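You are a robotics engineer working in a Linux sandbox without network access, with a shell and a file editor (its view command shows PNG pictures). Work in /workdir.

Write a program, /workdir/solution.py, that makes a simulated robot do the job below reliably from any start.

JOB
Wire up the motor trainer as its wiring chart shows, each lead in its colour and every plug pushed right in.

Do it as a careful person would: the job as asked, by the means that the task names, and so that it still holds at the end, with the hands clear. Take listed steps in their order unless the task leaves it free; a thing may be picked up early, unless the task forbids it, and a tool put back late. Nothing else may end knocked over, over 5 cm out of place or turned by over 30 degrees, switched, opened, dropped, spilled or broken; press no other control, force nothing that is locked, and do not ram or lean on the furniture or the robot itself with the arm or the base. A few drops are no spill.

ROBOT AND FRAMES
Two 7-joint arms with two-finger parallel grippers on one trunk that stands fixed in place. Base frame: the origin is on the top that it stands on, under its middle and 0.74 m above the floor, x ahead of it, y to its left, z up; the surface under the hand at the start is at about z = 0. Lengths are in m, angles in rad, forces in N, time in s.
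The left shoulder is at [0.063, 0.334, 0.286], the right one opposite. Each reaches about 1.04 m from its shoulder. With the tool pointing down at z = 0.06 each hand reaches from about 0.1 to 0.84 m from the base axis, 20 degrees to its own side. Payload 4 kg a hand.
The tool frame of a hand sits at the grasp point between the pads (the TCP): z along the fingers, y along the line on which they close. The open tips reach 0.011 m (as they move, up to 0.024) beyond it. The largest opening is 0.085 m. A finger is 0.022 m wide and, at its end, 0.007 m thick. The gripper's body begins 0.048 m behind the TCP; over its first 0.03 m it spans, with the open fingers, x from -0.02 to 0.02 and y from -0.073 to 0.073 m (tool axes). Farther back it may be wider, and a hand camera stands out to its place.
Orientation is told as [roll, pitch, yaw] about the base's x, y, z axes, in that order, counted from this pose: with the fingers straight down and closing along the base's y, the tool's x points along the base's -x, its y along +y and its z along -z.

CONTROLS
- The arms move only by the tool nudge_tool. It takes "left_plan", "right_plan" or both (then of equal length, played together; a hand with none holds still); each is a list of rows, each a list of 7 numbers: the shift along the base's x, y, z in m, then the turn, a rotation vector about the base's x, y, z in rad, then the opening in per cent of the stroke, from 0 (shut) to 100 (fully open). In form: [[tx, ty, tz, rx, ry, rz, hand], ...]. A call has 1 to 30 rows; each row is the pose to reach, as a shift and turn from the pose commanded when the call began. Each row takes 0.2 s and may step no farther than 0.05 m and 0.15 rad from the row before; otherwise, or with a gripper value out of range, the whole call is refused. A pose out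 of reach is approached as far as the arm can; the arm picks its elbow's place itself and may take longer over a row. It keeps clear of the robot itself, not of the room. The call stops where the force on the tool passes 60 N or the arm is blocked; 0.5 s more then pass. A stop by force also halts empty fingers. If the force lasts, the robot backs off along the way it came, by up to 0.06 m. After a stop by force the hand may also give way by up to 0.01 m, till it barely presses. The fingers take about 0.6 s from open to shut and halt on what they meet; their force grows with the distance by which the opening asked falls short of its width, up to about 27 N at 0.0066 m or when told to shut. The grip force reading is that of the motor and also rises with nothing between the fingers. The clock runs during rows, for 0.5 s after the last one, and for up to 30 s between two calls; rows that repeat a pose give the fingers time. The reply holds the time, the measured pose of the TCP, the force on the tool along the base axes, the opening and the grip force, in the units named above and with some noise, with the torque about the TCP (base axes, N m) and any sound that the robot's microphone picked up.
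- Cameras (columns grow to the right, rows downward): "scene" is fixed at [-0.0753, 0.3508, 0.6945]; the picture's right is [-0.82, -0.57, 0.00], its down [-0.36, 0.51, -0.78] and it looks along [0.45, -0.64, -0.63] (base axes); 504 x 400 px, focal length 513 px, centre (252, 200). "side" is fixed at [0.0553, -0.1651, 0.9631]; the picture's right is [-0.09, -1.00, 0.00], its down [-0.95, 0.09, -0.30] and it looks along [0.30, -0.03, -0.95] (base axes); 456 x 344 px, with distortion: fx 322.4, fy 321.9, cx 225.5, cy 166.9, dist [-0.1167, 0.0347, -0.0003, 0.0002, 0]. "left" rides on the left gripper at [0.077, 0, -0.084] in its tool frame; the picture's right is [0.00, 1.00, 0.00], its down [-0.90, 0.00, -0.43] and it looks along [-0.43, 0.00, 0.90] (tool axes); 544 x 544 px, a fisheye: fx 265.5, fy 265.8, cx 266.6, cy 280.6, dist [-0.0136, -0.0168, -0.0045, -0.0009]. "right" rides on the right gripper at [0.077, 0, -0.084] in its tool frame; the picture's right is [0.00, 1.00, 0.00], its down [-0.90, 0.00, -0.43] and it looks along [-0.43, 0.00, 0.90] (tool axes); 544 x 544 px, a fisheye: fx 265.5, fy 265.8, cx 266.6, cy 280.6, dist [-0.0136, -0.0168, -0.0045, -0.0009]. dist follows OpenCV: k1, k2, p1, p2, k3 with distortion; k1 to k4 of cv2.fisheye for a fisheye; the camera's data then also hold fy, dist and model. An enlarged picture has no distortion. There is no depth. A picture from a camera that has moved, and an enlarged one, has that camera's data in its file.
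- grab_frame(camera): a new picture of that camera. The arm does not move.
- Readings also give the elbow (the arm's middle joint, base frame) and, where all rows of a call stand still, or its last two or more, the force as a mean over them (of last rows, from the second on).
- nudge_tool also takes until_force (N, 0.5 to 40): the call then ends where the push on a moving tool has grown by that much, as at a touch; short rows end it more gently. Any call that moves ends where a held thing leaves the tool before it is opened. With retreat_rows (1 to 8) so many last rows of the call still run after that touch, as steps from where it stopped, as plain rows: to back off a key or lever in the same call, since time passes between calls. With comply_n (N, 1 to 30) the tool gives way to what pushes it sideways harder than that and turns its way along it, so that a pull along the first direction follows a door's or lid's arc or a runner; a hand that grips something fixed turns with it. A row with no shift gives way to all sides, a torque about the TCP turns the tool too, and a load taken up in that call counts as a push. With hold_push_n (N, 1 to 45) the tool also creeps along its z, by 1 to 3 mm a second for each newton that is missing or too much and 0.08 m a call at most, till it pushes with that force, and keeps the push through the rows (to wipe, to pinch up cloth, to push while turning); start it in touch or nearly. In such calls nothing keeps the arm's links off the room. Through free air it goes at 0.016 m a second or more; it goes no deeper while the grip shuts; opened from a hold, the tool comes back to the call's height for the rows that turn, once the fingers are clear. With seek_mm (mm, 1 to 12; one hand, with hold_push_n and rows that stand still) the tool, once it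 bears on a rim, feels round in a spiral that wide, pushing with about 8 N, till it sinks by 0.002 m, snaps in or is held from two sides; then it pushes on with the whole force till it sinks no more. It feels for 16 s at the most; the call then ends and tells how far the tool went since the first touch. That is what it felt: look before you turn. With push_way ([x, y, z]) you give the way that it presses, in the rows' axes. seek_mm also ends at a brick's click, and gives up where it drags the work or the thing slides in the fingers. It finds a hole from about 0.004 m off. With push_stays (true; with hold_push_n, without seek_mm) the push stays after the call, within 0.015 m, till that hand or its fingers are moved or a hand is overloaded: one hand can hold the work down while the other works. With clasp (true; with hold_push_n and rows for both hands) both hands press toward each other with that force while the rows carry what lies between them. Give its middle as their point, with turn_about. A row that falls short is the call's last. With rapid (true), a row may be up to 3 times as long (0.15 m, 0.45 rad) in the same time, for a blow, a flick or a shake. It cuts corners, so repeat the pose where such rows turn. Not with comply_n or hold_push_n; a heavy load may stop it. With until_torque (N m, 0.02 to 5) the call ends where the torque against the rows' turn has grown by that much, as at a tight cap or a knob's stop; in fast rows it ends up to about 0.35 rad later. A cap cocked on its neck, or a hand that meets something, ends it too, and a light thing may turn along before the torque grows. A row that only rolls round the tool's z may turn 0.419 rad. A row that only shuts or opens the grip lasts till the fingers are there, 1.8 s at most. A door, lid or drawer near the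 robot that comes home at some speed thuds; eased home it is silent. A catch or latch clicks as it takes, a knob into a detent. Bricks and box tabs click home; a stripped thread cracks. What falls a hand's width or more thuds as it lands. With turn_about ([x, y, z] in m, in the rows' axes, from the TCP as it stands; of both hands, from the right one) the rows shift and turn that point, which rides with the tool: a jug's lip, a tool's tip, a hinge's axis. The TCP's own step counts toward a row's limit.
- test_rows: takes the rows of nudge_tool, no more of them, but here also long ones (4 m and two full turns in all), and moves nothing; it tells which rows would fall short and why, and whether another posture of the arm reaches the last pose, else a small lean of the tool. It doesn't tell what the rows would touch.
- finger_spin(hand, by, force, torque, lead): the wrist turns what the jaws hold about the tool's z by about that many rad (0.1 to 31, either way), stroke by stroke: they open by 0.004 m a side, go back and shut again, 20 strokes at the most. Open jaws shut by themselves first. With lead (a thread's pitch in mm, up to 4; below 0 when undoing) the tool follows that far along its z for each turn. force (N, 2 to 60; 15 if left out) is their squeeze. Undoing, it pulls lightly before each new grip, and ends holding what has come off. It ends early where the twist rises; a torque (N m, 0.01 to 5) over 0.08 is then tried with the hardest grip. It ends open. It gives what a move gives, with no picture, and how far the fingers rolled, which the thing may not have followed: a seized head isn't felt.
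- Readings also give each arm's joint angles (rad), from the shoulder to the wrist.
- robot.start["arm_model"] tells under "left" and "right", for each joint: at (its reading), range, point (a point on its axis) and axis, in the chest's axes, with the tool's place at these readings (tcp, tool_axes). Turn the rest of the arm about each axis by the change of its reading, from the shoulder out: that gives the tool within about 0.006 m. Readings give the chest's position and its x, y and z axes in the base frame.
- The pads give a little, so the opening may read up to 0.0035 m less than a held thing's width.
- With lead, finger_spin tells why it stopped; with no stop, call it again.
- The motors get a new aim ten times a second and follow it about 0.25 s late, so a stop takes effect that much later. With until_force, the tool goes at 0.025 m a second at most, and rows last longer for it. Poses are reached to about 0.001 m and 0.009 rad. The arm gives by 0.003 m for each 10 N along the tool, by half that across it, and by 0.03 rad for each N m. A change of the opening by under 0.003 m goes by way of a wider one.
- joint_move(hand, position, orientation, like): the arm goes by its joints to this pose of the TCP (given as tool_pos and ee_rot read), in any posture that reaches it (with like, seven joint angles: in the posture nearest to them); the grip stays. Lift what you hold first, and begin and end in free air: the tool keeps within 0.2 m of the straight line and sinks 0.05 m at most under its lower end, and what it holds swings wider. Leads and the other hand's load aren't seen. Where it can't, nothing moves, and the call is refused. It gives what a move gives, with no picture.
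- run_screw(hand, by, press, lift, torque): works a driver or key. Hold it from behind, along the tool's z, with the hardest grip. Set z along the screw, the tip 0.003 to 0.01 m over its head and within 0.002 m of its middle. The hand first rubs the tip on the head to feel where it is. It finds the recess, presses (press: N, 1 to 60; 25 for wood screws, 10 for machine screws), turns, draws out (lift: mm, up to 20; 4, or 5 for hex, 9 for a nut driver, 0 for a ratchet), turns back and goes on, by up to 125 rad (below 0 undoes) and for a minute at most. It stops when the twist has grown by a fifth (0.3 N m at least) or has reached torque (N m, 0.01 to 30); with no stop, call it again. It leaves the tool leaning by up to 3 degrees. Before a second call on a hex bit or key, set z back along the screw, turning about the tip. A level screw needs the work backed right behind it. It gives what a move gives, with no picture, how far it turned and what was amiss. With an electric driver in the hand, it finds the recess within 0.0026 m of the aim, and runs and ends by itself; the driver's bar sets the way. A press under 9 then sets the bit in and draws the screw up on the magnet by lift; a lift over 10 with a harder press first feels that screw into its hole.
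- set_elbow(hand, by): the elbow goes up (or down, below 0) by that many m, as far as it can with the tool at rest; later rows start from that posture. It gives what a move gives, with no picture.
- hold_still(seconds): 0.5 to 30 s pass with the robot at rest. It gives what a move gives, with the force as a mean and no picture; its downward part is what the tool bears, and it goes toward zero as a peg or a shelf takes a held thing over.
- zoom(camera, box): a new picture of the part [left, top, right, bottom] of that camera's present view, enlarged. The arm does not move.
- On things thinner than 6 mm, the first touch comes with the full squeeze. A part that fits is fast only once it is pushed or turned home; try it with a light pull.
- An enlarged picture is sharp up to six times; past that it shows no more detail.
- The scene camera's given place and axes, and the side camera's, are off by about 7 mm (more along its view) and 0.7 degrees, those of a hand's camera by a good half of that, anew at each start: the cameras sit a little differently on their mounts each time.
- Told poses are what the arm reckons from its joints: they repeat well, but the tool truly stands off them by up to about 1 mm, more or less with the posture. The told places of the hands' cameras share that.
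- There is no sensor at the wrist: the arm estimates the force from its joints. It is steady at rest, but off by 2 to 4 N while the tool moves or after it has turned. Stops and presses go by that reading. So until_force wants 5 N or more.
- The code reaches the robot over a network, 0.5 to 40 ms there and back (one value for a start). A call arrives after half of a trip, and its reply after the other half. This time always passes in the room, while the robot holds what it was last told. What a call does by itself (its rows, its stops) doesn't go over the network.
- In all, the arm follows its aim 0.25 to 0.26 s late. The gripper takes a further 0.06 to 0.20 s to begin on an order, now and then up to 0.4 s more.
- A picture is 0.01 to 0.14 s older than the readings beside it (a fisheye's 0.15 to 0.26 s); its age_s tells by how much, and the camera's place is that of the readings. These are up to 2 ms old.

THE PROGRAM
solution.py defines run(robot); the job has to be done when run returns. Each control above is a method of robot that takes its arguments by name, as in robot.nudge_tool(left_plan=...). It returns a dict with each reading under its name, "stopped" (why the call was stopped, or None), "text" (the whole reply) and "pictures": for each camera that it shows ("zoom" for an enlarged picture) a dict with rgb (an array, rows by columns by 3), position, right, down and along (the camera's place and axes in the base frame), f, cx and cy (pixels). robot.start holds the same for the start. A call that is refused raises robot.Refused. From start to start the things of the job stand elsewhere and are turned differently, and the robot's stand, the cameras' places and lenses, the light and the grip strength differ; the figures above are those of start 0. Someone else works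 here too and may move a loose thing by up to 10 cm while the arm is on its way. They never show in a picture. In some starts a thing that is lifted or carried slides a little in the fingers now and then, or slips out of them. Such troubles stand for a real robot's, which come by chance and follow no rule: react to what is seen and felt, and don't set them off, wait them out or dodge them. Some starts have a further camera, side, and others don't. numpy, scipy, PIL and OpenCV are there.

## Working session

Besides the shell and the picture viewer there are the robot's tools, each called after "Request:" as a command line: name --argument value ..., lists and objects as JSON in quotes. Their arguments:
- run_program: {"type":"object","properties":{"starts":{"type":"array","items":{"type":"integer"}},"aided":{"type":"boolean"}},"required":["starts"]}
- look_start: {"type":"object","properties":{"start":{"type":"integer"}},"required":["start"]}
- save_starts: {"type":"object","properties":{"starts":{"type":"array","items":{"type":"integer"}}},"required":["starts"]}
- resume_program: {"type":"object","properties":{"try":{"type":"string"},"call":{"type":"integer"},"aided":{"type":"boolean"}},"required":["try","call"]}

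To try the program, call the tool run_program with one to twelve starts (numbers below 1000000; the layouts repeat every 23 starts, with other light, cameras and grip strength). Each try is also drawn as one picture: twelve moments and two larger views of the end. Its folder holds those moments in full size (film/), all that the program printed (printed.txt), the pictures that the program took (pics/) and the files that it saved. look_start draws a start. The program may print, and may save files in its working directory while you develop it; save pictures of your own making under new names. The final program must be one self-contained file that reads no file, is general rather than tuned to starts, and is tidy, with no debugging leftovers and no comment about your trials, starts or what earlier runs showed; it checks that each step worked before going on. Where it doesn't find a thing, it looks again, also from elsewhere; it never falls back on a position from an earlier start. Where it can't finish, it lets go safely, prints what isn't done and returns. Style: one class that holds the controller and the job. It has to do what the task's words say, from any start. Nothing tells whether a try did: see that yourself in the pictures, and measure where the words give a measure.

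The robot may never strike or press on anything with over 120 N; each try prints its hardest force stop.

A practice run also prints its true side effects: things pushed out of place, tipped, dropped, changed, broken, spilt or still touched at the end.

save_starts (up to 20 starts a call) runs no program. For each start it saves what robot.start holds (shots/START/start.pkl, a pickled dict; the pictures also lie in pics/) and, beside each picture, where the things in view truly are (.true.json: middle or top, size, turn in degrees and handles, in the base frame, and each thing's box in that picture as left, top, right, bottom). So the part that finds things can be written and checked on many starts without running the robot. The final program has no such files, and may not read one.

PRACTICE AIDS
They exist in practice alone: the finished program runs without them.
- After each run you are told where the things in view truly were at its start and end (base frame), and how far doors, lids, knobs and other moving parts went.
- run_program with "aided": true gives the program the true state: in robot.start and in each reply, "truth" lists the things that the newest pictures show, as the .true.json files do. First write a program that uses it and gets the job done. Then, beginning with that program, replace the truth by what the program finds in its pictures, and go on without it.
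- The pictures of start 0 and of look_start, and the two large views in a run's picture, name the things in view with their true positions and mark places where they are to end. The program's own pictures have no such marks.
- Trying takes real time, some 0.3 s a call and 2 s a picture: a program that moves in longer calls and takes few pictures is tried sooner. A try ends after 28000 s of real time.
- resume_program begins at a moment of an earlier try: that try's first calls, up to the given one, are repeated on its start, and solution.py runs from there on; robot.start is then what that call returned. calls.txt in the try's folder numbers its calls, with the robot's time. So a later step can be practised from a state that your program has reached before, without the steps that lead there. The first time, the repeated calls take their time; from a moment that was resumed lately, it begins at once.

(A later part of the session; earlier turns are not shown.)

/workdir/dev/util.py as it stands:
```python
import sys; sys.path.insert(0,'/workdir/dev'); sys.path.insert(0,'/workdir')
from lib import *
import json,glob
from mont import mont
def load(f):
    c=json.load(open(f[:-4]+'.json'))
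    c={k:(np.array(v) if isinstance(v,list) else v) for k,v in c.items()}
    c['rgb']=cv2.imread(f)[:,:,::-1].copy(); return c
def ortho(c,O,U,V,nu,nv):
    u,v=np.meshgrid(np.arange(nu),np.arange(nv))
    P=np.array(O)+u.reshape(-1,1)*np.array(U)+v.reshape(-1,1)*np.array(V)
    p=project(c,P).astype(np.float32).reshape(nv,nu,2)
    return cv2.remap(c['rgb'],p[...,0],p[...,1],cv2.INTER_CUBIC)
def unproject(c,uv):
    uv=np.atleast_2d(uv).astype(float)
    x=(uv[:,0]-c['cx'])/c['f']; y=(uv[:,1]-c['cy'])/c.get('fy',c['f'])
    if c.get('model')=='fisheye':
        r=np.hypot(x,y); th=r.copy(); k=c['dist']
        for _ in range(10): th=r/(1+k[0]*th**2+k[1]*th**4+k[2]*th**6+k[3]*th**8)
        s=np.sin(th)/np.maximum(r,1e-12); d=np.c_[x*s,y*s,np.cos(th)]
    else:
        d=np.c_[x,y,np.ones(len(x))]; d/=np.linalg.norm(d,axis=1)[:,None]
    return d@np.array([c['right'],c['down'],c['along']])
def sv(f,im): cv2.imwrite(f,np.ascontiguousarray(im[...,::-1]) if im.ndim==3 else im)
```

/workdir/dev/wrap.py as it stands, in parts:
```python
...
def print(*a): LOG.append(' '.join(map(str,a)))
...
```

Request:
run_program --starts '[139684,344986,241029,479900,381441,771018,59644,81107,174099,512445,790128,520939]'

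```text
start 139684: the program ran to its end; ended at 402 s after 252 calls; force stops 0; side effects: none; picture: runs/032_start139684/film.png
truly, at the start (base frame, m): black lead middle [0.25, 0.038, 0.003]; black plug middle [0.343, 0.076, 0.006], turned -83.0 degrees; black plug middle [0.349, 0.022, 0.006], turned -83.0 degrees; red lead middle [0.171, -0.056, 0.003]; red plug middle [0.265, -0.02, 0.006], turned -85.0 degrees; red plug middle [0.27, -0.074, 0.006], turned -85.0 degrees; blue lead middle [0.231, -0.177, 0.003]; blue plug middle [0.327, -0.148, 0.006], turned -88.0 degrees; blue plug middle [0.328, -0.202, 0.006], turned -88.0 degrees; yellow lead middle [0.167, -0.238, 0.003]; yellow plug middle [0.268, -0.239, 0.006], turned -106.0 degrees; yellow plug middle [0.253, -0.291, 0.006], turned -106.0 degrees; wiring chart middle [0.598, -0.056, 0.133], turned -89.0 degrees; training arm turntable middle [0.325, 0.284, 0.079], turned to 40.0 degrees (shut -60.0, open 60.0); blue upper arm middle [0.298, 0.317, 0.131], turned to 43.0 degrees (shut 30.0, open 120.0); green forearm middle [0.267, 0.354, 0.163], turned to -96.0 degrees (shut -105.0, open 20.0)
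truly, at the end (base frame, m): black lead middle [0.288, -0.026, 0.021]; black plug middle [0.382, 0.025, 0.036], turned -90.0 degrees; black plug middle [0.382, -0.065, 0.036], turned -90.0 degrees; red lead middle [0.288, 0.014, 0.019]; red plug middle [0.382, 0.06, 0.036], turned -90.0 degrees; red plug middle [0.382, -0.03, 0.036], turned -90.0 degrees; blue lead middle [0.287, -0.167, 0.019]; blue plug middle [0.382, -0.14, 0.036], turned -90.0 degrees; blue plug middle [0.382, -0.195, 0.036], turned -90.0 degrees; yellow lead middle [0.29, -0.167, 0.023]; yellow plug middle [0.382, -0.105, 0.036], turned -90.0 degrees; yellow plug middle [0.382, -0.23, 0.036], turned -90.0 degrees
truly, parts that move: training arm turntable turns from -60 (shut) to 60 (open) degrees: 40 at the start, 40 to 40 on the way, 40 at the end; blue upper arm turns from 30 (shut) to 120 (open) degrees: 43 at the start, 43 to 43 on the way, 43 at the end; green forearm turns from -105 (shut) to 20 (open) degrees: -96 at the start, -96 to -96 on the way, -96 at the end; orange claw turns from -80 (shut) to 80 (open) degrees: 45 at the start, 45 to 45 on the way, 45 at the end
all eight plugs are in | seeks 0 pops 0 refused 0 leant 0

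start 344986: the program ran to its end; ended at 401 s after 249 calls; force stops 0; side effects: none; picture: runs/032_start344986/film.png
truly, at the start (base frame, m): black lead middle [0.152, 0.036, 0.004]; black plug middle [0.249, 0.062, 0.006], turned -89.0 degrees; black plug middle [0.25, 0.009, 0.006], turned -91.0 degrees; red lead middle [0.225, 0.016, 0.003]; red plug middle [0.324, 0.029, 0.006], turned -98.0 degrees; red plug middle [0.317, -0.025, 0.006], turned -98.0 degrees; blue lead middle [0.229, -0.071, 0.003]; blue plug middle [0.329, -0.061, 0.006], turned -100.0 degrees; blue plug middle [0.32, -0.114, 0.006], turned -100.0 degrees; yellow lead middle [0.231, -0.196, 0.003]; yellow plug middle [0.329, -0.22, 0.006], turned -120.0 degrees; yellow plug middle [0.302, -0.267, 0.006], turned -120.0 degrees; wiring chart middle [0.597, -0.095, 0.133], turned -90.0 degrees; training arm turntable middle [0.325, 0.284, 0.079], turned to 40.0 degrees (shut -60.0, open 60.0); blue upper arm middle [0.298, 0.318, 0.131], turned to 43.0 degrees (shut 30.0, open 120.0)
truly, at the end (base frame, m): black lead middle [0.289, -0.009, 0.021]; black plug middle [0.382, 0.025, 0.036], turned -90.0 degrees; black plug middle [0.382, -0.065, 0.036], turned -90.0 degrees; red lead middle [0.289, 0.007, 0.02]; red plug middle [0.382, 0.06, 0.036], turned -90.0 degrees; red plug middle [0.382, -0.03, 0.036], turned -90.0 degrees; blue lead middle [0.287, -0.168, 0.02]; blue plug middle [0.382, -0.14, 0.036], turned -90.0 degrees; blue plug middle [0.382, -0.195, 0.036], turned -90.0 degrees; yellow lead middle [0.291, -0.167, 0.019]; yellow plug middle [0.382, -0.105, 0.036], turned -90.0 degrees; yellow plug middle [0.382, -0.23, 0.036], turned -90.0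 degrees
truly, parts that move: training arm turntable turns from -60 (shut) to 60 (open) degrees: 40 at the start, 40 to 40 on the way, 40 at the end; blue upper arm turns from 30 (shut) to 120 (open) degrees: 43 at the start, 43 to 43 on the way, 43 at the end; green forearm turns from -105 (shut) to 20 (open) degrees: -96 at the start, -96 to -96 on the way, -96 at the end
all eight plugs are in | seeks 0 pops 0 refused 0 leant 0

start 241029: the program ran to its end; ended at 410 s after 249 calls; force stops 0; side effects: none; picture: runs/032_start241029/film.png
truly, at the start (base frame, m): black lead middle [0.251, 0.04, 0.003]; black plug middle [0.318, 0.115, 0.006], turned -57.0 degrees; black plug middle [0.347, 0.069, 0.006], turned -57.0 degrees; red lead middle [0.203, -0.014, 0.004]; red plug middle [0.298, 0.018, 0.006], turned -86.0 degrees; red plug middle [0.301, -0.036, 0.006], turned -87.0 degrees; blue lead middle [0.223, -0.085, 0.003]; blue plug middle [0.323, -0.094, 0.006], turned -111.0 degrees; blue plug middle [0.303, -0.145, 0.006], turned -111.0 degrees; yellow lead middle [0.19, -0.288, 0.003]; yellow plug middle [0.28, -0.244, 0.006], turned -79.0 degrees; yellow plug middle [0.29, -0.297, 0.006], turned -79.0 degrees; wiring chart middle [0.599, -0.099, 0.133], turned -90.0 degrees; training arm turntable middle [0.325, 0.284, 0.079], turned to 40.0 degrees (shut -60.0, open 60.0); blue upper arm middle [0.298, 0.317, 0.131], turned to 43.0 degrees (shut 30.0, open 120.0); green forearm middle [0.267, 0.354, 0.163], turned to -96.0 degrees (shut -105.0, open 20.0)
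truly, at the end (base frame, m): black lead middle [0.288, -0.02, 0.021]; black plug middle [0.382, 0.025, 0.036], turned -90.0 degrees; black plug middle [0.382, -0.065, 0.036], turned -90.0 degrees; red lead middle [0.288, 0.015, 0.019]; red plug middle [0.382, 0.06, 0.036], turned -90.0 degrees; red plug middle [0.382, -0.03, 0.036], turned -90.0 degrees; blue lead middle [0.287, -0.168, 0.02]; blue plug middle [0.382, -0.14, 0.036], turned -90.0 degrees; blue plug middle [0.382, -0.195, 0.036], turned -90.0 degrees; yellow lead middle [0.29, -0.167, 0.023]; yellow plug middle [0.382, -0.105, 0.036], turned -90.0 degrees; yellow plug middle [0.382, -0.23, 0.036], turned -90.0 degrees
truly, parts that move: training arm turntable turns from -60 (shut) to 60 (open) degrees: 40 at the start, 40 to 40 on the way, 40 at the end; blue upper arm turns from 30 (shut) to 120 (open) degrees: 43 at the start, 43 to 43 on the way, 43 at the end; green forearm turns from -105 (shut) to 20 (open) degrees: -96 at the start, -96 to -96 on the way, -96 at the end; orange claw turns from -80 (shut) to 80 (open) degrees: 45 at the start, 45 to 45 on the way, 45 at the end
all eight plugs are in | seeks 0 pops 0 refused 0 leant 0

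start 479900: the program ran to its end; ended at 456 s after 302 calls; force stops 0; side effects: none; picture: runs/032_start479900/film.png
truly, at the start (base frame, m): black lead middle [0.25, 0.038, 0.003]; black plug middle [0.343, 0.076, 0.006], turned -83.0 degrees; black plug middle [0.349, 0.022, 0.006], turned -83.0 degrees; red lead middle [0.171, -0.056, 0.003]; red plug middle [0.265, -0.02, 0.006], turned -85.0 degrees; red plug middle [0.27, -0.074, 0.006], turned -85.0 degrees; blue lead middle [0.231, -0.177, 0.003]; blue plug middle [0.327, -0.148, 0.006], turned -88.0 degrees; blue plug middle [0.328, -0.202, 0.006], turned -88.0 degrees; yellow lead middle [0.167, -0.238, 0.003]; yellow plug middle [0.268, -0.239, 0.006], turned -106.0 degrees; yellow plug middle [0.253, -0.291, 0.006], turned -106.0 degrees; wiring chart middle [0.598, -0.056, 0.133], turned -89.0 degrees; blue upper arm middle [0.298, 0.317, 0.131], turned to 43.0 degrees (shut 30.0, open 120.0); training arm turntable middle [0.325, 0.284, 0.079], turned to 40.0 degrees (shut -60.0, open 60.0)
truly, at the end (base frame, m): black lead middle [0.288, -0.025, 0.021]; black plug middle [0.382, 0.025, 0.036], turned -90.0 degrees; black plug middle [0.382, -0.065, 0.036], turned -90.0 degrees; red lead middle [0.288, 0.014, 0.019]; red plug middle [0.382, 0.06, 0.036], turned -90.0 degrees; red plug middle [0.382, -0.03, 0.036], turned -90.0 degrees; blue lead middle [0.287, -0.167, 0.02]; blue plug middle [0.382, -0.14, 0.036], turned -90.0 degrees; blue plug middle [0.382, -0.195, 0.036], turned -90.0 degrees; yellow lead middle [0.29, -0.167, 0.022]; yellow plug middle [0.382, -0.105, 0.036], turned -90.0 degrees; yellow plug middle [0.382, -0.23, 0.036], turned -89.0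 degrees
truly, parts that move: blue upper arm turns from 30 (shut) to 120 (open) degrees: 43 at the start, 43 to 43 on the way, 43 at the end; training arm turntable turns from -60 (shut) to 60 (open) degrees: 40 at the start, 40 to 40 on the way, 40 at the end; green forearm turns from -105 (shut) to 20 (open) degrees: -96 at the start, -96 to -96 on the way, -96 at the end
setback: the fingers don't hold the black plug alone
the black plug in 0V gets another push
all eight plugs are in | seeks 0 pops 0 refused 0 leant 0

start 381441: the program ran to its end; ended at 463 s after 297 calls; force stops 0; side effects: none; picture: runs/032_start381441/film.png
truly, at the start (base frame, m): black lead middle [0.152, 0.036, 0.004]; black plug middle [0.249, 0.062, 0.006], turned -89.0 degrees; black plug middle [0.25, 0.008, 0.006], turned -91.0 degrees; red lead middle [0.225, 0.016, 0.003]; red plug middle [0.324, 0.029, 0.006], turned -98.0 degrees; red plug middle [0.317, -0.025, 0.006], turned -98.0 degrees; blue lead middle [0.229, -0.071, 0.003]; blue plug middle [0.329, -0.061, 0.006], turned -100.0 degrees; blue plug middle [0.32, -0.114, 0.006], turned -100.0 degrees; yellow lead middle [0.231, -0.196, 0.003]; yellow plug middle [0.329, -0.221, 0.006], turned -120.0 degrees; yellow plug middle [0.302, -0.268, 0.006], turned -120.0 degrees; wiring chart middle [0.597, -0.095, 0.133], turned -90.0 degrees; blue upper arm middle [0.298, 0.317, 0.131], turned to 43.0 degrees (shut 30.0, open 120.0); training arm turntable middle [0.325, 0.284, 0.079], turned to 40.0 degrees (shut -60.0, open 60.0)
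truly, at the end (base frame, m): black lead middle [0.288, -0.02, 0.021]; black plug middle [0.382, 0.025, 0.036], turned -90.0 degrees; black plug middle [0.382, -0.065, 0.036], turned -90.0 degrees; red lead middle [0.288, 0.015, 0.019]; red plug middle [0.382, 0.06, 0.036], turned -90.0 degrees; red plug middle [0.382, -0.03, 0.036], turned -90.0 degrees; blue lead middle [0.287, -0.168, 0.02]; blue plug middle [0.382, -0.14, 0.036], turned -90.0 degrees; blue plug middle [0.382, -0.195, 0.036], turned -90.0 degrees; yellow lead middle [0.291, -0.167, 0.019]; yellow plug middle [0.382, -0.105, 0.036], turned -90.0 degrees; yellow plug middle [0.382, -0.23, 0.036], turned -90.0 degrees
truly, parts that move: blue upper arm turns from 30 (shut) to 120 (open) degrees: 43 at the start, 43 to 43 on the way, 43 at the end; training arm turntable turns from -60 (shut) to 60 (open) degrees: 40 at the start, 40 to 40 on the way, 40 at the end; green forearm turns from -105 (shut) to 20 (open) degrees: -96 at the start, -96 to -96 on the way, -96 at the end
the black plug in 0V gets another push
the red plug in V+ gets another push
the black plug in GND gets another push
all eight plugs are in | seeks 0 pops 0 refused 0 leant 0

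start 771018: the program ran to its end; ended at 404 s after 249 calls; force stops 0; side effects: none; picture: runs/032_start771018/film.png
truly, at the start (base frame, m): black lead middle [0.251, 0.04, 0.003]; black plug middle [0.318, 0.115, 0.006], turned -57.0 degrees; black plug middle [0.347, 0.069, 0.006], turned -57.0 degrees; red lead middle [0.203, -0.014, 0.004]; red plug middle [0.298, 0.018, 0.006], turned -86.0 degrees; red plug middle [0.301, -0.036, 0.006], turned -87.0 degrees; blue lead middle [0.223, -0.085, 0.003]; blue plug middle [0.323, -0.094, 0.006], turned -111.0 degrees; blue plug middle [0.303, -0.145, 0.006], turned -111.0 degrees; yellow lead middle [0.19, -0.288, 0.003]; yellow plug middle [0.28, -0.244, 0.006], turned -79.0 degrees; yellow plug middle [0.29, -0.297, 0.006], turned -79.0 degrees; wiring chart middle [0.599, -0.099, 0.133], turned -90.0 degrees; blue upper arm middle [0.298, 0.317, 0.131], turned to 43.0 degrees (shut 30.0, open 120.0); training arm turntable middle [0.325, 0.284, 0.079], turned to 40.0 degrees (shut -60.0, open 60.0)
truly, at the end (base frame, m): black lead middle [0.288, -0.02, 0.021]; black plug middle [0.382, 0.025, 0.036], turned -90.0 degrees; black plug middle [0.382, -0.065, 0.036], turned -90.0 degrees; red lead middle [0.288, 0.015, 0.019]; red plug middle [0.382, 0.06, 0.036], turned -90.0 degrees; red plug middle [0.382, -0.03, 0.036], turned -90.0 degrees; blue lead middle [0.287, -0.168, 0.021]; blue plug middle [0.382, -0.14, 0.036], turned -90.0 degrees; blue plug middle [0.382, -0.195, 0.036], turned -90.0 degrees; yellow lead middle [0.291, -0.167, 0.019]; yellow plug middle [0.382, -0.105, 0.036], turned -90.0 degrees; yellow plug middle [0.382, -0.23, 0.036], turned -90.0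 degrees
truly, parts that move: blue upper arm turns from 30 (shut) to 120 (open) degrees: 43 at the start, 43 to 43 on the way, 43 at the end; training arm turntable turns from -60 (shut) to 60 (open) degrees: 40 at the start, 40 to 40 on the way, 40 at the end; green forearm turns from -105 (shut) to 20 (open) degrees: -96 at the start, -96 to -96 on the way, -96 at the end; orange claw turns from -80 (shut) to 80 (open) degrees: 45 at the start, 45 to 45 on the way, 45 at the end
all eight plugs are in | seeks 0 pops 0 refused 0 leant 0

start 59644: the program ran to its end; ended at 435 s after 282 calls; force stops 0; side effects: none; picture: runs/032_start59644/film.png
truly, at the start (base frame, m): black lead middle [0.25, 0.038, 0.003]; black plug middle [0.343, 0.076, 0.006], turned -83.0 degrees; black plug middle [0.349, 0.022, 0.006], turned -83.0 degrees; red lead middle [0.171, -0.056, 0.003]; red plug middle [0.265, -0.02, 0.006], turned -85.0 degrees; red plug middle [0.27, -0.074, 0.006], turned -85.0 degrees; blue lead middle [0.231, -0.177, 0.003]; blue plug middle [0.327, -0.148, 0.006], turned -88.0 degrees; blue plug middle [0.328, -0.202, 0.006], turned -88.0 degrees; yellow lead middle [0.167, -0.238, 0.003]; yellow plug middle [0.268, -0.239, 0.006], turned -106.0 degrees; yellow plug middle [0.253, -0.291, 0.006], turned -106.0 degrees; wiring chart middle [0.598, -0.056, 0.133], turned -89.0 degrees; training arm turntable middle [0.325, 0.284, 0.079], turned to 40.0 degrees (shut -60.0, open 60.0); blue upper arm middle [0.298, 0.317, 0.131], turned to 43.0 degrees (shut 30.0, open 120.0); green forearm middle [0.267, 0.354, 0.163], turned to -96.0 degrees (shut -105.0, open 20.0)
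truly, at the end (base frame, m): black lead middle [0.288, -0.026, 0.02]; black plug middle [0.382, 0.025, 0.036], turned -89.0 degrees; black plug middle [0.382, -0.065, 0.036], turned -90.0 degrees; red lead middle [0.288, 0.014, 0.019]; red plug middle [0.382, 0.06, 0.036], turned -90.0 degrees; red plug middle [0.382, -0.03, 0.036], turned -90.0 degrees; blue lead middle [0.287, -0.167, 0.02]; blue plug middle [0.382, -0.14, 0.036], turned -90.0 degrees; blue plug middle [0.382, -0.195, 0.036], turned -90.0 degrees; yellow lead middle [0.29, -0.167, 0.023]; yellow plug middle [0.382, -0.105, 0.036], turned -90.0 degrees; yellow plug middle [0.382, -0.23, 0.036], turned -90.0 degrees
truly, parts that move: training arm turntable turns from -60 (shut) to 60 (open) degrees: 40 at the start, 40 to 40 on the way, 40 at the end; blue upper arm turns from 30 (shut) to 120 (open) degrees: 43 at the start, 43 to 43 on the way, 43 at the end; green forearm turns from -105 (shut) to 20 (open) degrees: -96 at the start, -96 to -96 on the way, -96 at the end; orange claw turns from -80 (shut) to 80 (open) degrees: 45 at the start, 45 to 45 on the way, 45 at the end
setback: the fingers don't hold the black plug alone
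all eight plugs are in | seeks 0 pops 0 refused 0 leant 0

start 81107: the program ran to its end; ended at 400 s after 249 calls; force stops 0; side effects: none; picture: runs/032_start81107/film.png
truly, at the start (base frame, m): black lead middle [0.152, 0.036, 0.004]; black plug middle [0.249, 0.062, 0.006], turned -89.0 degrees; black plug middle [0.25, 0.008, 0.006], turned -91.0 degrees; red lead middle [0.225, 0.016, 0.003]; red plug middle [0.324, 0.029, 0.006], turned -98.0 degrees; red plug middle [0.317, -0.025, 0.006], turned -98.0 degrees; blue lead middle [0.229, -0.071, 0.003]; blue plug middle [0.329, -0.061, 0.006], turned -100.0 degrees; blue plug middle [0.32, -0.114, 0.006], turned -100.0 degrees; yellow lead middle [0.231, -0.196, 0.003]; yellow plug middle [0.329, -0.221, 0.006], turned -120.0 degrees; yellow plug middle [0.302, -0.268, 0.006], turned -120.0 degrees; wiring chart middle [0.597, -0.095, 0.133], turned -90.0 degrees; training arm turntable middle [0.325, 0.284, 0.079], turned to 40.0 degrees (shut -60.0, open 60.0); blue upper arm middle [0.298, 0.317, 0.131], turned to 43.0 degrees (shut 30.0, open 120.0); green forearm middle [0.267, 0.354, 0.163], turned to -96.0 degrees (shut -105.0, open 20.0)
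truly, at the end (base frame, m): black lead middle [0.289, -0.009, 0.022]; black plug middle [0.382, 0.025, 0.036], turned -90.0 degrees; black plug middle [0.382, -0.065, 0.036], turned -90.0 degrees; red lead middle [0.289, 0.007, 0.02]; red plug middle [0.382, 0.06, 0.036], turned -90.0 degrees; red plug middle [0.382, -0.03, 0.036], turned -90.0 degrees; blue lead middle [0.287, -0.168, 0.02]; blue plug middle [0.382, -0.14, 0.036], turned -91.0 degrees; blue plug middle [0.382, -0.195, 0.036], turned -90.0 degrees; yellow lead middle [0.291, -0.167, 0.02]; yellow plug middle [0.382, -0.105, 0.036], turned -90.0 degrees; yellow plug middle [0.382, -0.23, 0.036], turned -90.0 degrees
truly, parts that move: training arm turntable turns from -60 (shut) to 60 (open) degrees: 40 at the start, 40 to 40 on the way, 40 at the end; blue upper arm turns from 30 (shut) to 120 (open) degrees: 43 at the start, 43 to 43 on the way, 43 at the end; green forearm turns from -105 (shut) to 20 (open) degrees: -96 at the start, -96 to -96 on the way, -96 at the end
all eight plugs are in | seeks 0 pops 0 refused 0 leant 0

start 174099: the program ran to its end; ended at 405 s after 249 calls; force stops 0; side effects: none; picture: runs/032_start174099/film.png
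truly, at the start (base frame, m): black lead middle [0.251, 0.04, 0.003]; black plug middle [0.318, 0.115, 0.006], turned -57.0 degrees; black plug middle [0.347, 0.069, 0.006], turned -57.0 degrees; red lead middle [0.203, -0.014, 0.004]; red plug middle [0.298, 0.018, 0.006], turned -86.0 degrees; red plug middle [0.301, -0.036, 0.006], turned -87.0 degrees; blue lead middle [0.223, -0.085, 0.003]; blue plug middle [0.323, -0.094, 0.006], turned -111.0 degrees; blue plug middle [0.303, -0.145, 0.006], turned -111.0 degrees; yellow lead middle [0.19, -0.288, 0.003]; yellow plug middle [0.28, -0.244, 0.006], turned -79.0 degrees; yellow plug middle [0.29, -0.297, 0.006], turned -79.0 degrees; wiring chart middle [0.599, -0.099, 0.133], turned -90.0 degrees; training arm turntable middle [0.325, 0.284, 0.079], turned to 40.0 degrees (shut -60.0, open 60.0); blue upper arm middle [0.298, 0.317, 0.131], turned to 43.0 degrees (shut 30.0, open 120.0); green forearm middle [0.267, 0.354, 0.163], turned to -96.0 degrees (shut -105.0, open 20.0)
truly, at the end (base frame, m): black lead middle [0.288, -0.02, 0.021]; black plug middle [0.382, 0.025, 0.036], turned -90.0 degrees; black plug middle [0.382, -0.065, 0.036], turned -90.0 degrees; red lead middle [0.288, 0.015, 0.019]; red plug middle [0.382, 0.06, 0.036], turned -90.0 degrees; red plug middle [0.382, -0.03, 0.036], turned -90.0 degrees; blue lead middle [0.287, -0.168, 0.021]; blue plug middle [0.382, -0.14, 0.036], turned -90.0 degrees; blue plug middle [0.382, -0.195, 0.036], turned -90.0 degrees; yellow lead middle [0.291, -0.167, 0.019]; yellow plug middle [0.382, -0.105, 0.036], turned -90.0 degrees; yellow plug middle [0.382, -0.23, 0.036], turned -90.0 degrees
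truly, parts that move: training arm turntable turns from -60 (shut) to 60 (open) degrees: 40 at the start, 40 to 40 on the way, 40 at the end; blue upper arm turns from 30 (shut) to 120 (open) degrees: 43 at the start, 43 to 43 on the way, 43 at the end; green forearm turns from -105 (shut) to 20 (open) degrees: -96 at the start, -96 to -96 on the way, -96 at the end; orange claw turns from -80 (shut) to 80 (open) degrees: 45 at the start, 45 to 45 on the way, 45 at the end
all eight plugs are in | seeks 0 pops 0 refused 0 leant 0

start 512445: the program ran to its end; ended at 615 s after 409 calls; force stops 1, the hardest at 82 N; side effects: none; picture: runs/032_start512445/film.png
truly, at the start (base frame, m): black lead middle [0.25, 0.038, 0.003]; black plug middle [0.343, 0.076, 0.006], turned -83.0 degrees; black plug middle [0.349, 0.022, 0.006], turned -83.0 degrees; red lead middle [0.171, -0.056, 0.003]; red plug middle [0.265, -0.02, 0.006], turned -85.0 degrees; red plug middle [0.27, -0.074, 0.006], turned -85.0 degrees; blue lead middle [0.231, -0.177, 0.003]; blue plug middle [0.327, -0.148, 0.006], turned -88.0 degrees; blue plug middle [0.328, -0.202, 0.006], turned -88.0 degrees; yellow lead middle [0.167, -0.238, 0.003]; yellow plug middle [0.268, -0.239, 0.006], turned -106.0 degrees; yellow plug middle [0.253, -0.291, 0.006], turned -106.0 degrees; wiring chart middle [0.598, -0.056, 0.133], turned -89.0 degrees; blue upper arm middle [0.298, 0.317, 0.131], turned to 43.0 degrees (shut 30.0, open 120.0); training arm turntable middle [0.325, 0.284, 0.079], turned to 40.0 degrees (shut -60.0, open 60.0)
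truly, at the end (base frame, m): black lead middle [0.295, -0.015, 0.033]; black plug middle [0.382, -0.065, 0.036], turned -90.0 degrees; black plug middle [0.382, 0.025, 0.036], turned -90.0 degrees; red lead middle [0.302, -0.017, 0.025]; red plug middle [0.382, -0.03, 0.036], turned 90.0 degrees; red plug middle [0.382, 0.06, 0.036], turned -90.0 degrees; blue lead middle [0.313, -0.121, 0.029]; blue plug middle [0.382, -0.14, 0.036], turned -91.0 degrees; blue plug middle [0.382, -0.195, 0.036], turned -91.0 degrees; yellow lead middle [0.309, -0.132, 0.03]; yellow plug middle [0.382, -0.105, 0.036], turned -91.0 degrees; yellow plug middle [0.382, -0.23, 0.036], turned -91.0 degrees
truly, parts that move: blue upper arm turns from 30 (shut) to 120 (open) degrees: 43 at the start, 43 to 43 on the way, 43 at the end; training arm turntable turns from -60 (shut) to 60 (open) degrees: 40 at the start, 40 to 40 on the way, 40 at the end; green forearm turns from -105 (shut) to 20 (open) degrees: -96 at the start, -96 to -96 on the way, -96 at the end
setback: the plug was held back on its way
setback: the plug was held back on its way
setback: the fingers don't hold the red plug alone
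setback: the fingers don't hold the red plug alone
all eight plugs are in | seeks 0 pops 1 refused 0 leant 0

start 790128: the program ran to its end; ended at 407 s after 249 calls; force stops 0; side effects: none; picture: runs/032_start790128/film.png
truly, at the start (base frame, m): black lead middle [0.152, 0.036, 0.004]; black plug middle [0.249, 0.062, 0.006], turned -89.0 degrees; black plug middle [0.25, 0.009, 0.006], turned -91.0 degrees; red lead middle [0.225, 0.016, 0.003]; red plug middle [0.324, 0.029, 0.006], turned -98.0 degrees; red plug middle [0.317, -0.025, 0.006], turned -98.0 degrees; blue lead middle [0.229, -0.071, 0.003]; blue plug middle [0.329, -0.061, 0.006], turned -100.0 degrees; blue plug middle [0.32, -0.114, 0.006], turned -100.0 degrees; yellow lead middle [0.231, -0.196, 0.003]; yellow plug middle [0.329, -0.22, 0.006], turned -120.0 degrees; yellow plug middle [0.302, -0.267, 0.006], turned -120.0 degrees; wiring chart middle [0.597, -0.095, 0.133], turned -90.0 degrees; blue upper arm middle [0.298, 0.318, 0.131], turned to 43.0 degrees (shut 30.0, open 120.0); training arm turntable middle [0.325, 0.284, 0.079], turned to 40.0 degrees (shut -60.0, open 60.0); green forearm middle [0.267, 0.354, 0.163], turned to -96.0 degrees (shut -105.0, open 20.0)
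truly, at the end (base frame, m): black lead middle [0.289, -0.009, 0.021]; black plug middle [0.382, 0.025, 0.036], turned -90.0 degrees; black plug middle [0.382, -0.065, 0.036], turned -90.0 degrees; red lead middle [0.289, 0.007, 0.02]; red plug middle [0.382, 0.06, 0.036], turned -90.0 degrees; red plug middle [0.382, -0.03, 0.036], turned -90.0 degrees; blue lead middle [0.287, -0.168, 0.02]; blue plug middle [0.382, -0.14, 0.036], turned -90.0 degrees; blue plug middle [0.382, -0.195, 0.036], turned -90.0 degrees; yellow lead middle [0.291, -0.167, 0.019]; yellow plug middle [0.382, -0.105, 0.036], turned -90.0 degrees; yellow plug middle [0.382, -0.23, 0.036], turned -90.0 degrees
truly, parts that move: blue upper arm turns from 30 (shut) to 120 (open) degrees: 43 at the start, 43 to 43 on the way, 43 at the end; training arm turntable turns from -60 (shut) to 60 (open) degrees: 40 at the start, 40 to 40 on the way, 40 at the end; green forearm turns from -105 (shut) to 20 (open) degrees: -96 at the start, -96 to -96 on the way, -96 at the end
all eight plugs are in | seeks 0 pops 0 refused 0 leant 0

start 520939: the program ran to its end; ended at 404 s after 249 calls; force stops 0; side effects: none; picture: runs/032_start520939/film.png
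truly, at the start (base frame, m): black lead middle [0.251, 0.04, 0.003]; black plug middle [0.318, 0.115, 0.006], turned -57.0 degrees; black plug middle [0.347, 0.07, 0.006], turned -57.0 degrees; red lead middle [0.203, -0.014, 0.004]; red plug middle [0.298, 0.018, 0.006], turned -86.0 degrees; red plug middle [0.301, -0.036, 0.006], turned -87.0 degrees; blue lead middle [0.223, -0.085, 0.003]; blue plug middle [0.323, -0.094, 0.006], turned -111.0 degrees; blue plug middle [0.303, -0.144, 0.006], turned -111.0 degrees; yellow lead middle [0.19, -0.288, 0.003]; yellow plug middle [0.281, -0.244, 0.006], turned -79.0 degrees; yellow plug middle [0.291, -0.297, 0.006], turned -79.0 degrees; wiring chart middle [0.599, -0.099, 0.133], turned -90.0 degrees; training arm turntable middle [0.325, 0.284, 0.079], turned to 40.0 degrees (shut -60.0, open 60.0); blue upper arm middle [0.298, 0.318, 0.131], turned to 43.0 degrees (shut 30.0, open 120.0); green forearm middle [0.267, 0.354, 0.163], turned to -96.0 degrees (shut -105.0, open 20.0)
truly, at the end (base frame, m): black lead middle [0.288, -0.02, 0.022]; black plug middle [0.382, 0.025, 0.036], turned -90.0 degrees; black plug middle [0.382, -0.065, 0.036], turned -90.0 degrees; red lead middle [0.288, 0.015, 0.019]; red plug middle [0.382, 0.06, 0.036], turned -90.0 degrees; red plug middle [0.382, -0.03, 0.036], turned -90.0 degrees; blue lead middle [0.287, -0.168, 0.021]; blue plug middle [0.382, -0.14, 0.036], turned -90.0 degrees; blue plug middle [0.382, -0.195, 0.036], turned -90.0 degrees; yellow lead middle [0.291, -0.167, 0.019]; yellow plug middle [0.382, -0.105, 0.036], turned -90.0 degrees; yellow plug middle [0.382, -0.23, 0.036], turned -90.0 degrees
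truly, parts that move: training arm turntable turns from -60 (shut) to 60 (open) degrees: 40 at the start, 40 to 40 on the way, 40 at the end; blue upper arm turns from 30 (shut) to 120 (open) degrees: 43 at the start, 43 to 43 on the way, 43 at the end; green forearm turns from -105 (shut) to 20 (open) degrees: -96 at the start, -96 to -96 on the way, -96 at the end
all eight plugs are in | seeks 0 pops 0 refused 0 leant 0
```

```bash
cd /workdir; grep -nE "^MOVE|^setback|^the |WAY|exit|pop|stopped.*60|passed" runs/032_start512445/log.txt | cut -c1-220
```

```text
16:the chart shows: red in 12V, black in 0V, red in V+, black in GND, yellow in A, blue in B, blue in M1, yellow in M2
64:MOVE blue [-68.0, -52.0] yaw 0 -> B hind 0.62 cost 0.09 ('left', -0.004, 0.0, False, None) 0.2s
73:  WAY 0.09 ('left', -0.004, 0.0, False, None) landing [0.0, 0.0]
78:  exit [0.0, 0.0]
91:the blue plug snapped into B
104:MOVE blue [-58.0, -112.0] yaw -15 -> M1 hind 0.34 cost 0.24 ('left', -0.004, 0.0, False, None) 0.2s
113:  WAY 0.21 ('left', -0.004, 0.0, False, None) landing [0.0, 0.0]
118:  exit [0.0, 0.0]
131:the blue plug snapped into M1
143:MOVE yellow [-128.0, -142.0] yaw -15 -> A hind 0.93 cost 0.23 ('left', -0.004, 0.0, False, None) 0.2s
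152:  WAY 0.22 ('left', -0.004, 0.0, False, None) landing [0.0, 0.0]
157:  exit [0.0, 0.0]
170:the yellow plug snapped into A
181:MOVE yellow [-133.0, -192.0] yaw -75 -> M2 hind 0.41 cost 0.88 ('left', -0.004, -0.15, False, None) 0.3s
190:  WAY 0.92 ('left', -0.004, 0.0, False, None) landing [0.0, 0.0]
195:  exit [0.0, 0.0]
208:the yellow plug snapped into M2
218:MOVE red [-125.0, 23.0] yaw 8 -> V+ hind 1.37 cost 0.05 ('left', -0.004, 0.0, False, None) 0.1s
227:  WAY 0.04 ('left', -0.004, 0.0, False, None) landing [0.0, 0.0]
232:  exit [0.0, 0.0]
245:the red plug snapped into V+
254:MOVE red [-83.0, 107.0] yaw 8 -> 12V hind 1.73 cost 0.05 ('left', -0.004, 0.0, False, None) 0.7s
263:  WAY 0.25 ('left', -0.004, 0.0, False, None) landing [-0.0, -5.0]
271:  exit [-4.0, -8.0]
272:   #181 nudge l t=312.2 [0.247, 0.0031, 0.0294] [0.244, 0.169, 0.01] F [-6.6, 3.9, -6.9] w 0.0 {'until_force': 18}  ['heard: thud', 'stops so far: 1, the hardest at 82 N', 'stopped in row 3 (left hand): the force on 
274:setback: the plug was held back on its way
310:MOVE red [-14.0, 62.0] yaw 15 -> 12V hind 1.33 cost 0.68 ('left', -0.007, -0.15, False, None) 0.1s
319:  WAY 0.04 ('left', -0.004, 0.0, False, None) landing [0.0, 0.0]
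324:  exit [-12.0, 8.0]
327:setback: the plug was held back on its way
328:   #217 nudge l t=350.1 [0.295, -0.0364, 0.0506] [0.001, 0.0, 0.239] F [0.4, 0.8, -0.8] w 0.0121   ['heard: pop', 'stops so far: 1, the hardest at 82 N']
361:MOVE black [-113.0, 158.0] yaw -22 -> GND hind 1.29 cost 0.09 ('left', -0.004, 0.0, False, None) 0.1s
370:  WAY 0.04 ('left', -0.004, 0.0, False, None) landing [0.0, 0.0]
375:  exit [0.0, 0.0]
388:the black plug snapped into GND
397:MOVE black [-142.0, 132.0] yaw 120 -> 0V hind 0.33 cost 0.17 ('left', -0.004, 0.0, False, None) 0.1s
406:  WAY 0.15 ('left', -0.004, 0.0, False, None) landing [0.0, 0.0]
411:  exit [0.0, 0.0]
428:the black plug snapped into 0V
436:MOVE red [-86.0, 65.0] yaw 53 -> 12V hind 0.78 cost 0.08 ('left', -0.004, 0.0, False, None) 0.1s
445:  WAY 0.54 ('left', -0.004, 0.0, False, None) landing [20.0, 0.0]
452:setback: the fingers don't hold the red plug alone
481:MOVE red [-86.0, 65.0] yaw 53 -> 12V hind 0.78 cost 0.64 ('left', -0.01, 0.0, False, None) 0.1s
490:  WAY 1.12 ('left', -0.01, 0.0, False, None) landing [26.0, -0.0]
497:setback: the fingers don't hold the red plug alone
526:MOVE red [-86.0, 62.0] yaw 53 -> 12V hind 0.79 cost 1.22 ('right', -0.004, 0.0, False, None) 0.2s
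537:  WAY 1.00 ('right', -0.004, 0.0, False, None) landing [16.0, 0.0]
543:  exit [8.0, -4.0]
556:the red plug snapped into 12V
563:MOVE red [-77.0, -90.0] yaw -67 -> V+ hind 0.61 cost 0.40 ('right', -0.004, 0.0, False, None) 0.1s
572:  WAY 0.65 ('right', -0.004, 0.0, False, None) landing [-10.0, -0.0]
578:  exit [-24.0, 8.0]
591:the red plug snapped into V+
```

View /workdir/runs/032_start512445/film.png

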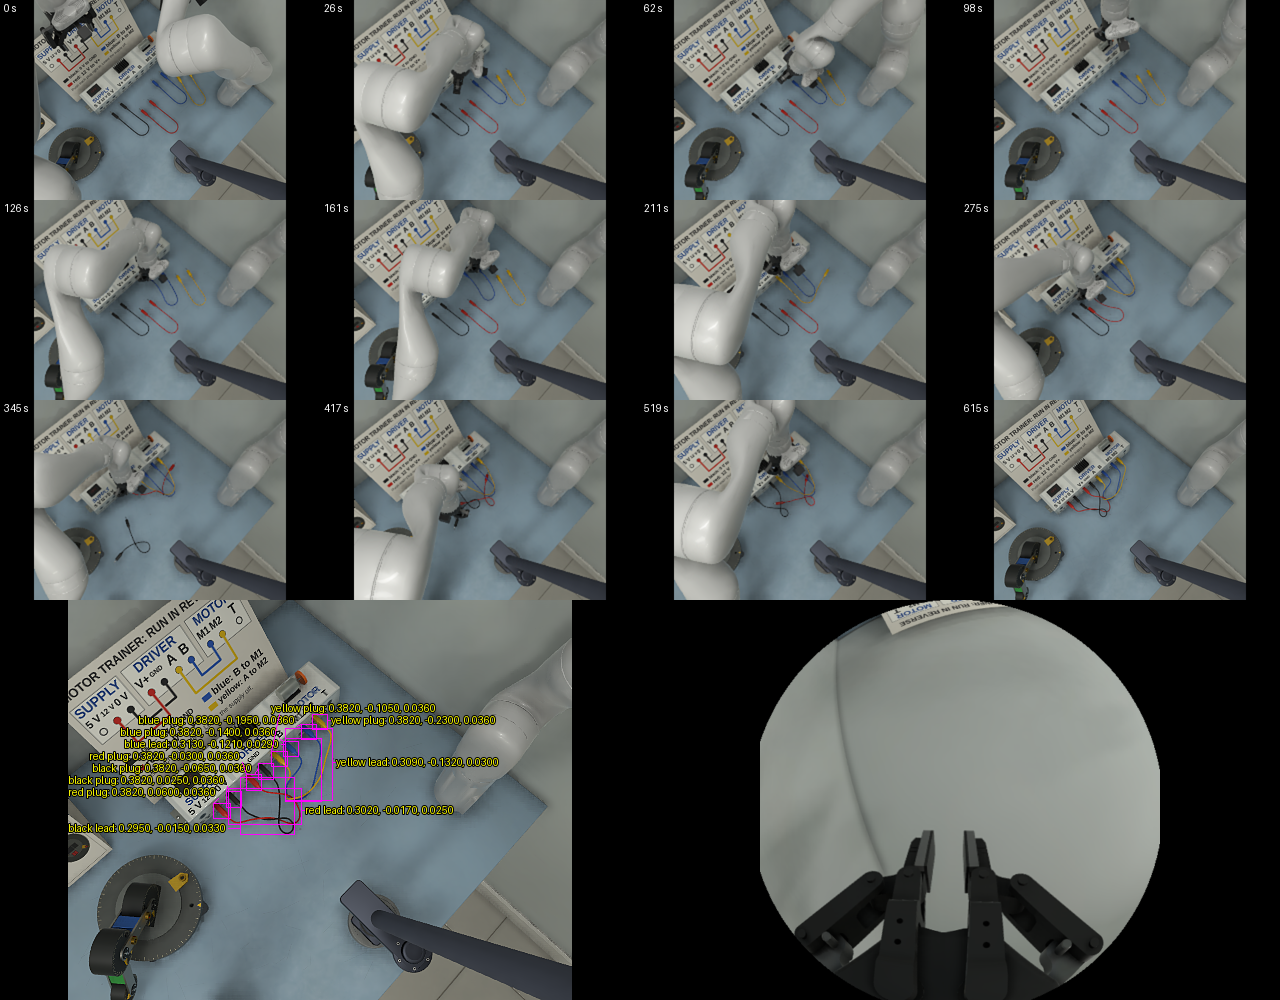

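```bash
cd /workdir; sed -n '246,276p;310,330p' runs/032_start512445/log.txt | sed -E "s/\('q'.*\)//" | cut -c1-330; python3 - <<'E'
import pickle
rec,log=pickle.load(open('/workdir/runs/032_start512445/rec.pkl','rb'))
for n,name,kw,r in log:
    if n in (181,):
        print(kw); print(r['text'])
print([(r['n'],r['kind']) for r in rec if 165<r['n']<216])
E
```

```text
   #163 joint l t=286.5 [0.3213, -0.0944, 0.2359] [0.002, 0.0, -0.002] F [0.5, 2.1, -0.7] w 0.0201   
   #164 nudge l t=287.5 [0.3217, -0.0941, 0.2354] [0.002, 0.002, -0.002] F [0.2, 1.7, -1.1] w 0.0201   
   #165 zoom
   #166 zoom
   #167 zoom
  found red 1.3 [-83.0, 107.0] 
  found black 1.21 [-50.0, 173.0] 
  found black 1.15 [-53.0, 116.0] 
MOVE red [-83.0, 107.0] yaw 8 -> 12V hind 1.73 cost 0.05 ('left', -0.004, 0.0, False, None) 0.7s
   #168 joint l t=290.9 [0.389, 0.0129, 0.1648] [0.0, 0.003, -0.002] F [-1.2, 0.5, -0.5] w 0.0201   
   #169 nudge l t=291.8 [0.3889, 0.0125, 0.165] [0.002, 0.002, -0.002] F [-1.2, 0.7, -0.5] w 0.0201   
   #170 zoom
   #171 joint l t=294.4 [0.3739, 0.1007, 0.1439] [-0.002, 0.002, -0.004] F [1.1, -0.3, -0.8] w 0.0201   
   #172 nudge l t=295.3 [0.3739, 0.1005, 0.1438] [0.0, 0.002, -0.002] F [0.9, 0.2, -0.1] w 0.0201   
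   #173 zoom
  fit1 red score 1.00 [-86.4, 105.7, 8.6] 
  fit2 red score 1.00 [-86.3, 105.4, 7.0] 
  WAY 0.25 ('left', -0.004, 0.0, False, None) landing [-0.0, -5.0]
   #174 joint l t=298.2 [0.3041, 0.01, 0.1397] [0.0, 0.002, 0.12] F [0.2, 1.5, 0.5] w 0.0201   
   #175 nudge l t=299.7 [0.3046, 0.006, 0.0727] [0.0, 0.004, 0.12] F [-0.2, 1.8, -0.1] w 0.0   
   #176 nudge l t=301.6 [0.3043, 0.0062, 0.0407] [0.0, 0.004, 0.12] F [0.0, -1.4, 1.2] w 0.0 {'until_force': 6}  
   #177 nudge l t=302.4 [0.3043, 0.0103, 0.0407] [-0.002, 0.004, 0.12] F [-0.9, -1.7, -0.5] w 0.0 {'until_force': 7}  
   #178 nudge l t=303.7 [0.3043, 0.0104, 0.0406] [-0.002, 0.004, 0.12] F [-0.7, -2.0, -0.5] w 0.0201   
   #179 nudge l t=304.9 [0.3042, 0.0109, 0.0283] [-0.002, 0.004, 0.12] F [1.4, 2.9, -0.8] w 0.0201 {'until_force': 6}  
   #180 nudge l t=310.6 [0.3043, 0.0108, 0.0283] [-0.002, 0.004, 0.12] F [1.1, 2.6, 0.0] w 0.0124   
  exit [-4.0, -8.0]
   #181 nudge l t=312.2 [0.247, 0.0031, 0.0294] [0.244, 0.169, 0.01] F [-6.6, 3.9, -6.9] w 0.0 {'until_force': 18}  ['heard: thud', 'stops so far: 1, the hardest at 82 N', 'stopped in row 3 (left hand): the force on the tool passed its limit at 82 N (the readings are from after the stop); the commanded pose is now the mea']
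   #182 nudge l t=315.2 [0.329, 0.0347, 0.0305] [-0.077, -0.054, 0.171] F [2.3, 1.1, -0.5] w 0.0 {'until_force': 18}  ['stops so far: 1, the hardest at 82 N']
setback: the plug was held back on its way
   #183 nudge l t=316.6 [0.329, 0.0347, 0.0305] [-0.077, -0.054, 0.171] F [2.6, 0.2, -0.3] w 0.0201   ['stops so far: 1, the hardest at 82 N']
   #184 nudge l t=318.1 [0.3289, 0.0346, 0.1429] [-0.077, -0.055, 0.171] F [0.6, 1.1, -1.7] w 0.0201   ['stops so far: 1, the hardest at 82 N']
MOVE red [-14.0, 62.0] yaw 15 -> 12V hind 1.33 cost 0.68 ('left', -0.007, -0.15, False, None) 0.1s
   #205 joint l t=334.2 [0.4321, -0.0321, 0.165] [-0.002, 0.0, 0.0] F [2.0, 0.8, -0.6] w 0.0201   ['stops so far: 1, the hardest at 82 N']
   #206 nudge l t=335.2 [0.4318, -0.0324, 0.1654] [-0.002, -0.004, 0.0] F [1.6, 1.0, -0.6] w 0.0201   ['stops so far: 1, the hardest at 82 N']
   #207 zoom
   #208 joint l t=337.6 [0.4332, 0.0517, 0.1419] [-0.004, -0.004, -0.002] F [1.2, 0.3, -1.7] w 0.0201   ['stops so far: 1, the hardest at 82 N']
   #209 nudge l t=338.6 [0.4332, 0.0516, 0.1419] [-0.002, -0.004, -0.002] F [1.6, 0.3, -1.5] w 0.0201   ['stops so far: 1, the hardest at 82 N']
   #210 zoom
  fit1 red score 0.58 [-15.9, 58.4, 6.6] 
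  fit2 red score 0.93 [-15.9, 59.1, 34.2] 
  WAY 0.04 ('left', -0.004, 0.0, False, None) landing [0.0, 0.0]
   #211 joint l t=341.4 [0.3751, -0.0366, 0.1406] [0.002, -0.003, 0.24] F [1.3, 1.1, -1.0] w 0.0201   ['stops so far: 1, the hardest at 82 N']
   #212 nudge l t=342.7 [0.3746, -0.0363, 0.0958] [0.002, -0.003, 0.24] F [2.4, 0.6, 0.2] w 0.0201   ['stops so far: 1, the hardest at 82 N']
   #213 nudge l t=345.1 [0.3748, -0.0364, 0.0505] [0.002, -0.002, 0.24] F [0.4, 0.9, -0.9] w 0.0201 {'until_force': 6}  ['stops so far: 1, the hardest at 82 N']
   #214 nudge l t=346.2 [0.3747, -0.0367, 0.0505] [0.002, -0.002, 0.239] F [1.4, -1.1, -1.0] w 0.0127   ['stops so far: 1, the hardest at 82 N']
  exit [-12.0, 8.0]
   #215 nudge l t=347.5 [0.3742, -0.0363, 0.051] [-0.016, -0.012, 0.241] F [-0.7, -2.0, 1.0] w 0.0124 {'until_force': 18}  ['stops so far: 1, the hardest at 82 N', "stopped in row 3 (left hand): the force on the tool changed by as much as was asked; the commanded pose now lies on the row's line, as far along as th"]
   #216 nudge l t=348.2 [0.3744, -0.0366, 0.0511] [0.0, -0.005, 0.239] F [-0.7, -0.2, 0.1] w 0.0124 {'until_force': 18}  ['stops so far: 1, the hardest at 82 N']
setback: the plug was held back on its way
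   #217 nudge l t=350.1 [0.295, -0.0364, 0.0506] [0.001, 0.0, 0.239] F [0.4, 0.8, -0.8] w 0.0121   ['heard: pop', 'stops so far: 1, the hardest at 82 N']
   #218 nudge l t=351.7 [0.2948, -0.0366, 0.0279] [0.002, 0.002, 0.239] F [-1.2, -1.4, 0.7] w 0.0121 {'until_force': 6}  ['stops so far: 1, the hardest at 82 N']
   #219 nudge l t=353.0 [0.2947, -0.0363, 0.0283] [0.002, 0.002, 0.239] F [-1.0, -1.2, 0.9] w 0.0201   ['stops so far: 1, the hardest at 82 N']
{'left_plan': [[-0.0030257873571732374, -0.008416924074100385, 0.0020000000000000018, 0.0, 0.0, 0.0, 0.0], [-0.0030257873571732374, -0.008416924074100385, 0.010000000000000002, 0.0, 0.0, 0.0, 0.0], [-0.003003662202188062, -0.008414288893753567, 0.020526357708282046, -0.00011818118799895851, 0.000992257362563802, 1.3877790117405824e-17, 0.0], [-0.002981537047202887, -0.008411653713406748, 0.031052715416564083, -0.000236362375997917, 0.0019845147251276035, 4.87044268893757e-20, 0.0], [-0.0029594118922177115, -0.00840901853305993, 0.04157907312484612, -0.0003545435639968755, 0.0029767720876914066, 0.0, 0.0], [-0.002937286737232536, -0.008406383352713114, 0.052105430833128165, -0.00047272475199583387, 0.003969029450255208, -6.890207856514141e-18, 0.0], [0.0024396089465488213, -0.0019108181696036713, 0.052105430833128165, -0.0004466702406148552, 0.003972074840128247, -0.013125470755206084, 0.0], [0.007816504630330179, 0.0045847470135057695, 0.052105430833128165, -0.00042060215557445296, 0.003975006264615333, -0.026250941509810027, 0.0], [0.013193400314111536, 0.011080312196615212, 0.052105430833128165, -0.00039452049617425987, 0.00397782371782596, -0.03937641226320962, 0.0], [0.018572247957873822, 0.0175760322370524, 0.052105430833128165, -0.00036842526124610485, 0.003980527189941905, -0.052501883014802526, 0.0], [0.023951095601636108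, 0.02407175227748959, 0.052105430833128165, -0.00034231644915386905, 0.003983116667216017, -0.06562735376398614, 0.0], [0.029329943245398393, 0.030567472317926773, 0.052105430833128165, -0.0003161940577932848, 0.003985592131970535, -0.07875282451015762, 0.0], [0.03471074743223279, 0.03706327025423112, 0.052105430833128165, -0.00029005808459167594, 0.003987953562594897, -0.09187829525271365, 0.0], [0.040091551619067134, 0.04355906819053547, 0.052105430833128165, -0.00026390852650764215, 0.003990200933543096, -0.10500376599105062, 0.0], [0.04547235580590153, 0.05005486612683981, 0.052105430833128165, -0.0002377453800306827, 0.00399233421533052, -0.11812923672456424, 0.0], [0.04547235580590153, 0.05005486612683981, 0.041105430833128155, -0.0002377453800306827, 0.00399233421533052, -0.11812923672456425, 0.0], [0.04547235580590153, 0.05005486612683981, 0.030105430833128152, -0.00023774538003068277, 0.003992334215330522, -0.11812923672456427, 0.0]], 'until_force': 18}
t: 312.2
left_tool_pos: [0.247, 0.0031, 0.0294]
left_ee_rot: [0.244, 0.169, 0.01]
left_wrist_force: [-6.6, 3.9, -6.9]
left_torque: [-0.3, -0.73, -0.01]
left_grip_width: 0.0
left_gripper_force: 21.2
left_joint angles: [0.719, 0.843, -0.492, 1.772, 0.398, 0.939, 1.744]
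left_elbow: [0.2988, 0.129, 0.5679]
right_tool_pos: [0.5053, -0.2838, 0.7386]
right_ee_rot: [0.686, -0.928, -0.693]
right_wrist_force: [3.7, -0.2, 1.9]
right_torque: [-0.12, 0.55, -0.11]
right_grip_width: 0.0201
right_gripper_force: 0.0
right_joint angles: [0.112, -0.197, 0.01, 1.145, 0.0, 1.105, 2.702]
right_elbow: [-0.0211, -0.3439, 0.6981]
left joints allow a turn about the tool's z of: [1.92, -6.283]
chest position: [0.0002, 0.0002, 0.2858]
chest axes: [[1.0, 0.0007, 0.0], [-0.0007, 1.0, 0.0001], [0.0, -0.0001, 1.0]]
heard: thud
stops so far: 1, the hardest at 82 N
stopped in row 3 (left hand): the force on the tool passed its limit at 82 N (the readings are from after the stop); the commanded pose is now the measured one
[(167, 'find'), (170, 'find'), (173, 'fit'), (173, 'fit'), (173, 'clutter'), (187, 'fit'), (188, 'fit'), (189, 'fit'), (190, 'fit'), (193, 'fit'), (196, 'fit'), (197, 'fit'), (198, 'fit'), (199, 'fit'), (204, 'find'), (207, 'find'), (210, 'fit'), (210, 'fit'), (210, 'clutter')]
```

```bash
cd /workdir; sed -n '277,309p' runs/032_start512445/log.txt | grep -v "#" | cut -c1-200; python3 dev/show.py 032_start512445 173 189 190 193 196
```

```text
  socket 12V score 0.00 [-0.0, 0.1, 0.0] 
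  socket 0V score 0.00 [0.0, 0.0, 0.0] 
  socket V+ score 0.16 [-2.6, -1.6, 0.2] 
  socket GND score 0.00 [0.0, 0.0, 0.0] 
  socket V+ score 0.15 [0.9, -0.6, -0.1] 
  socket A score 0.89 [0.6, 0.8, 0.3] 
  socket B score 0.97 [0.6, 0.9, 0.1] 
  socket M1 score 0.95 [0.6, 0.7, 0.3] 
  socket M2 score 0.88 [0.6, 0.3, 0.1] 
  found red 1.25 [-14.0, 62.0] 
  found red 1.21 [-68.0, -165.0] 
  found black 1.28 [-193.0, 281.0] 
  found black 1.25 [-113.0, 158.0] 
```

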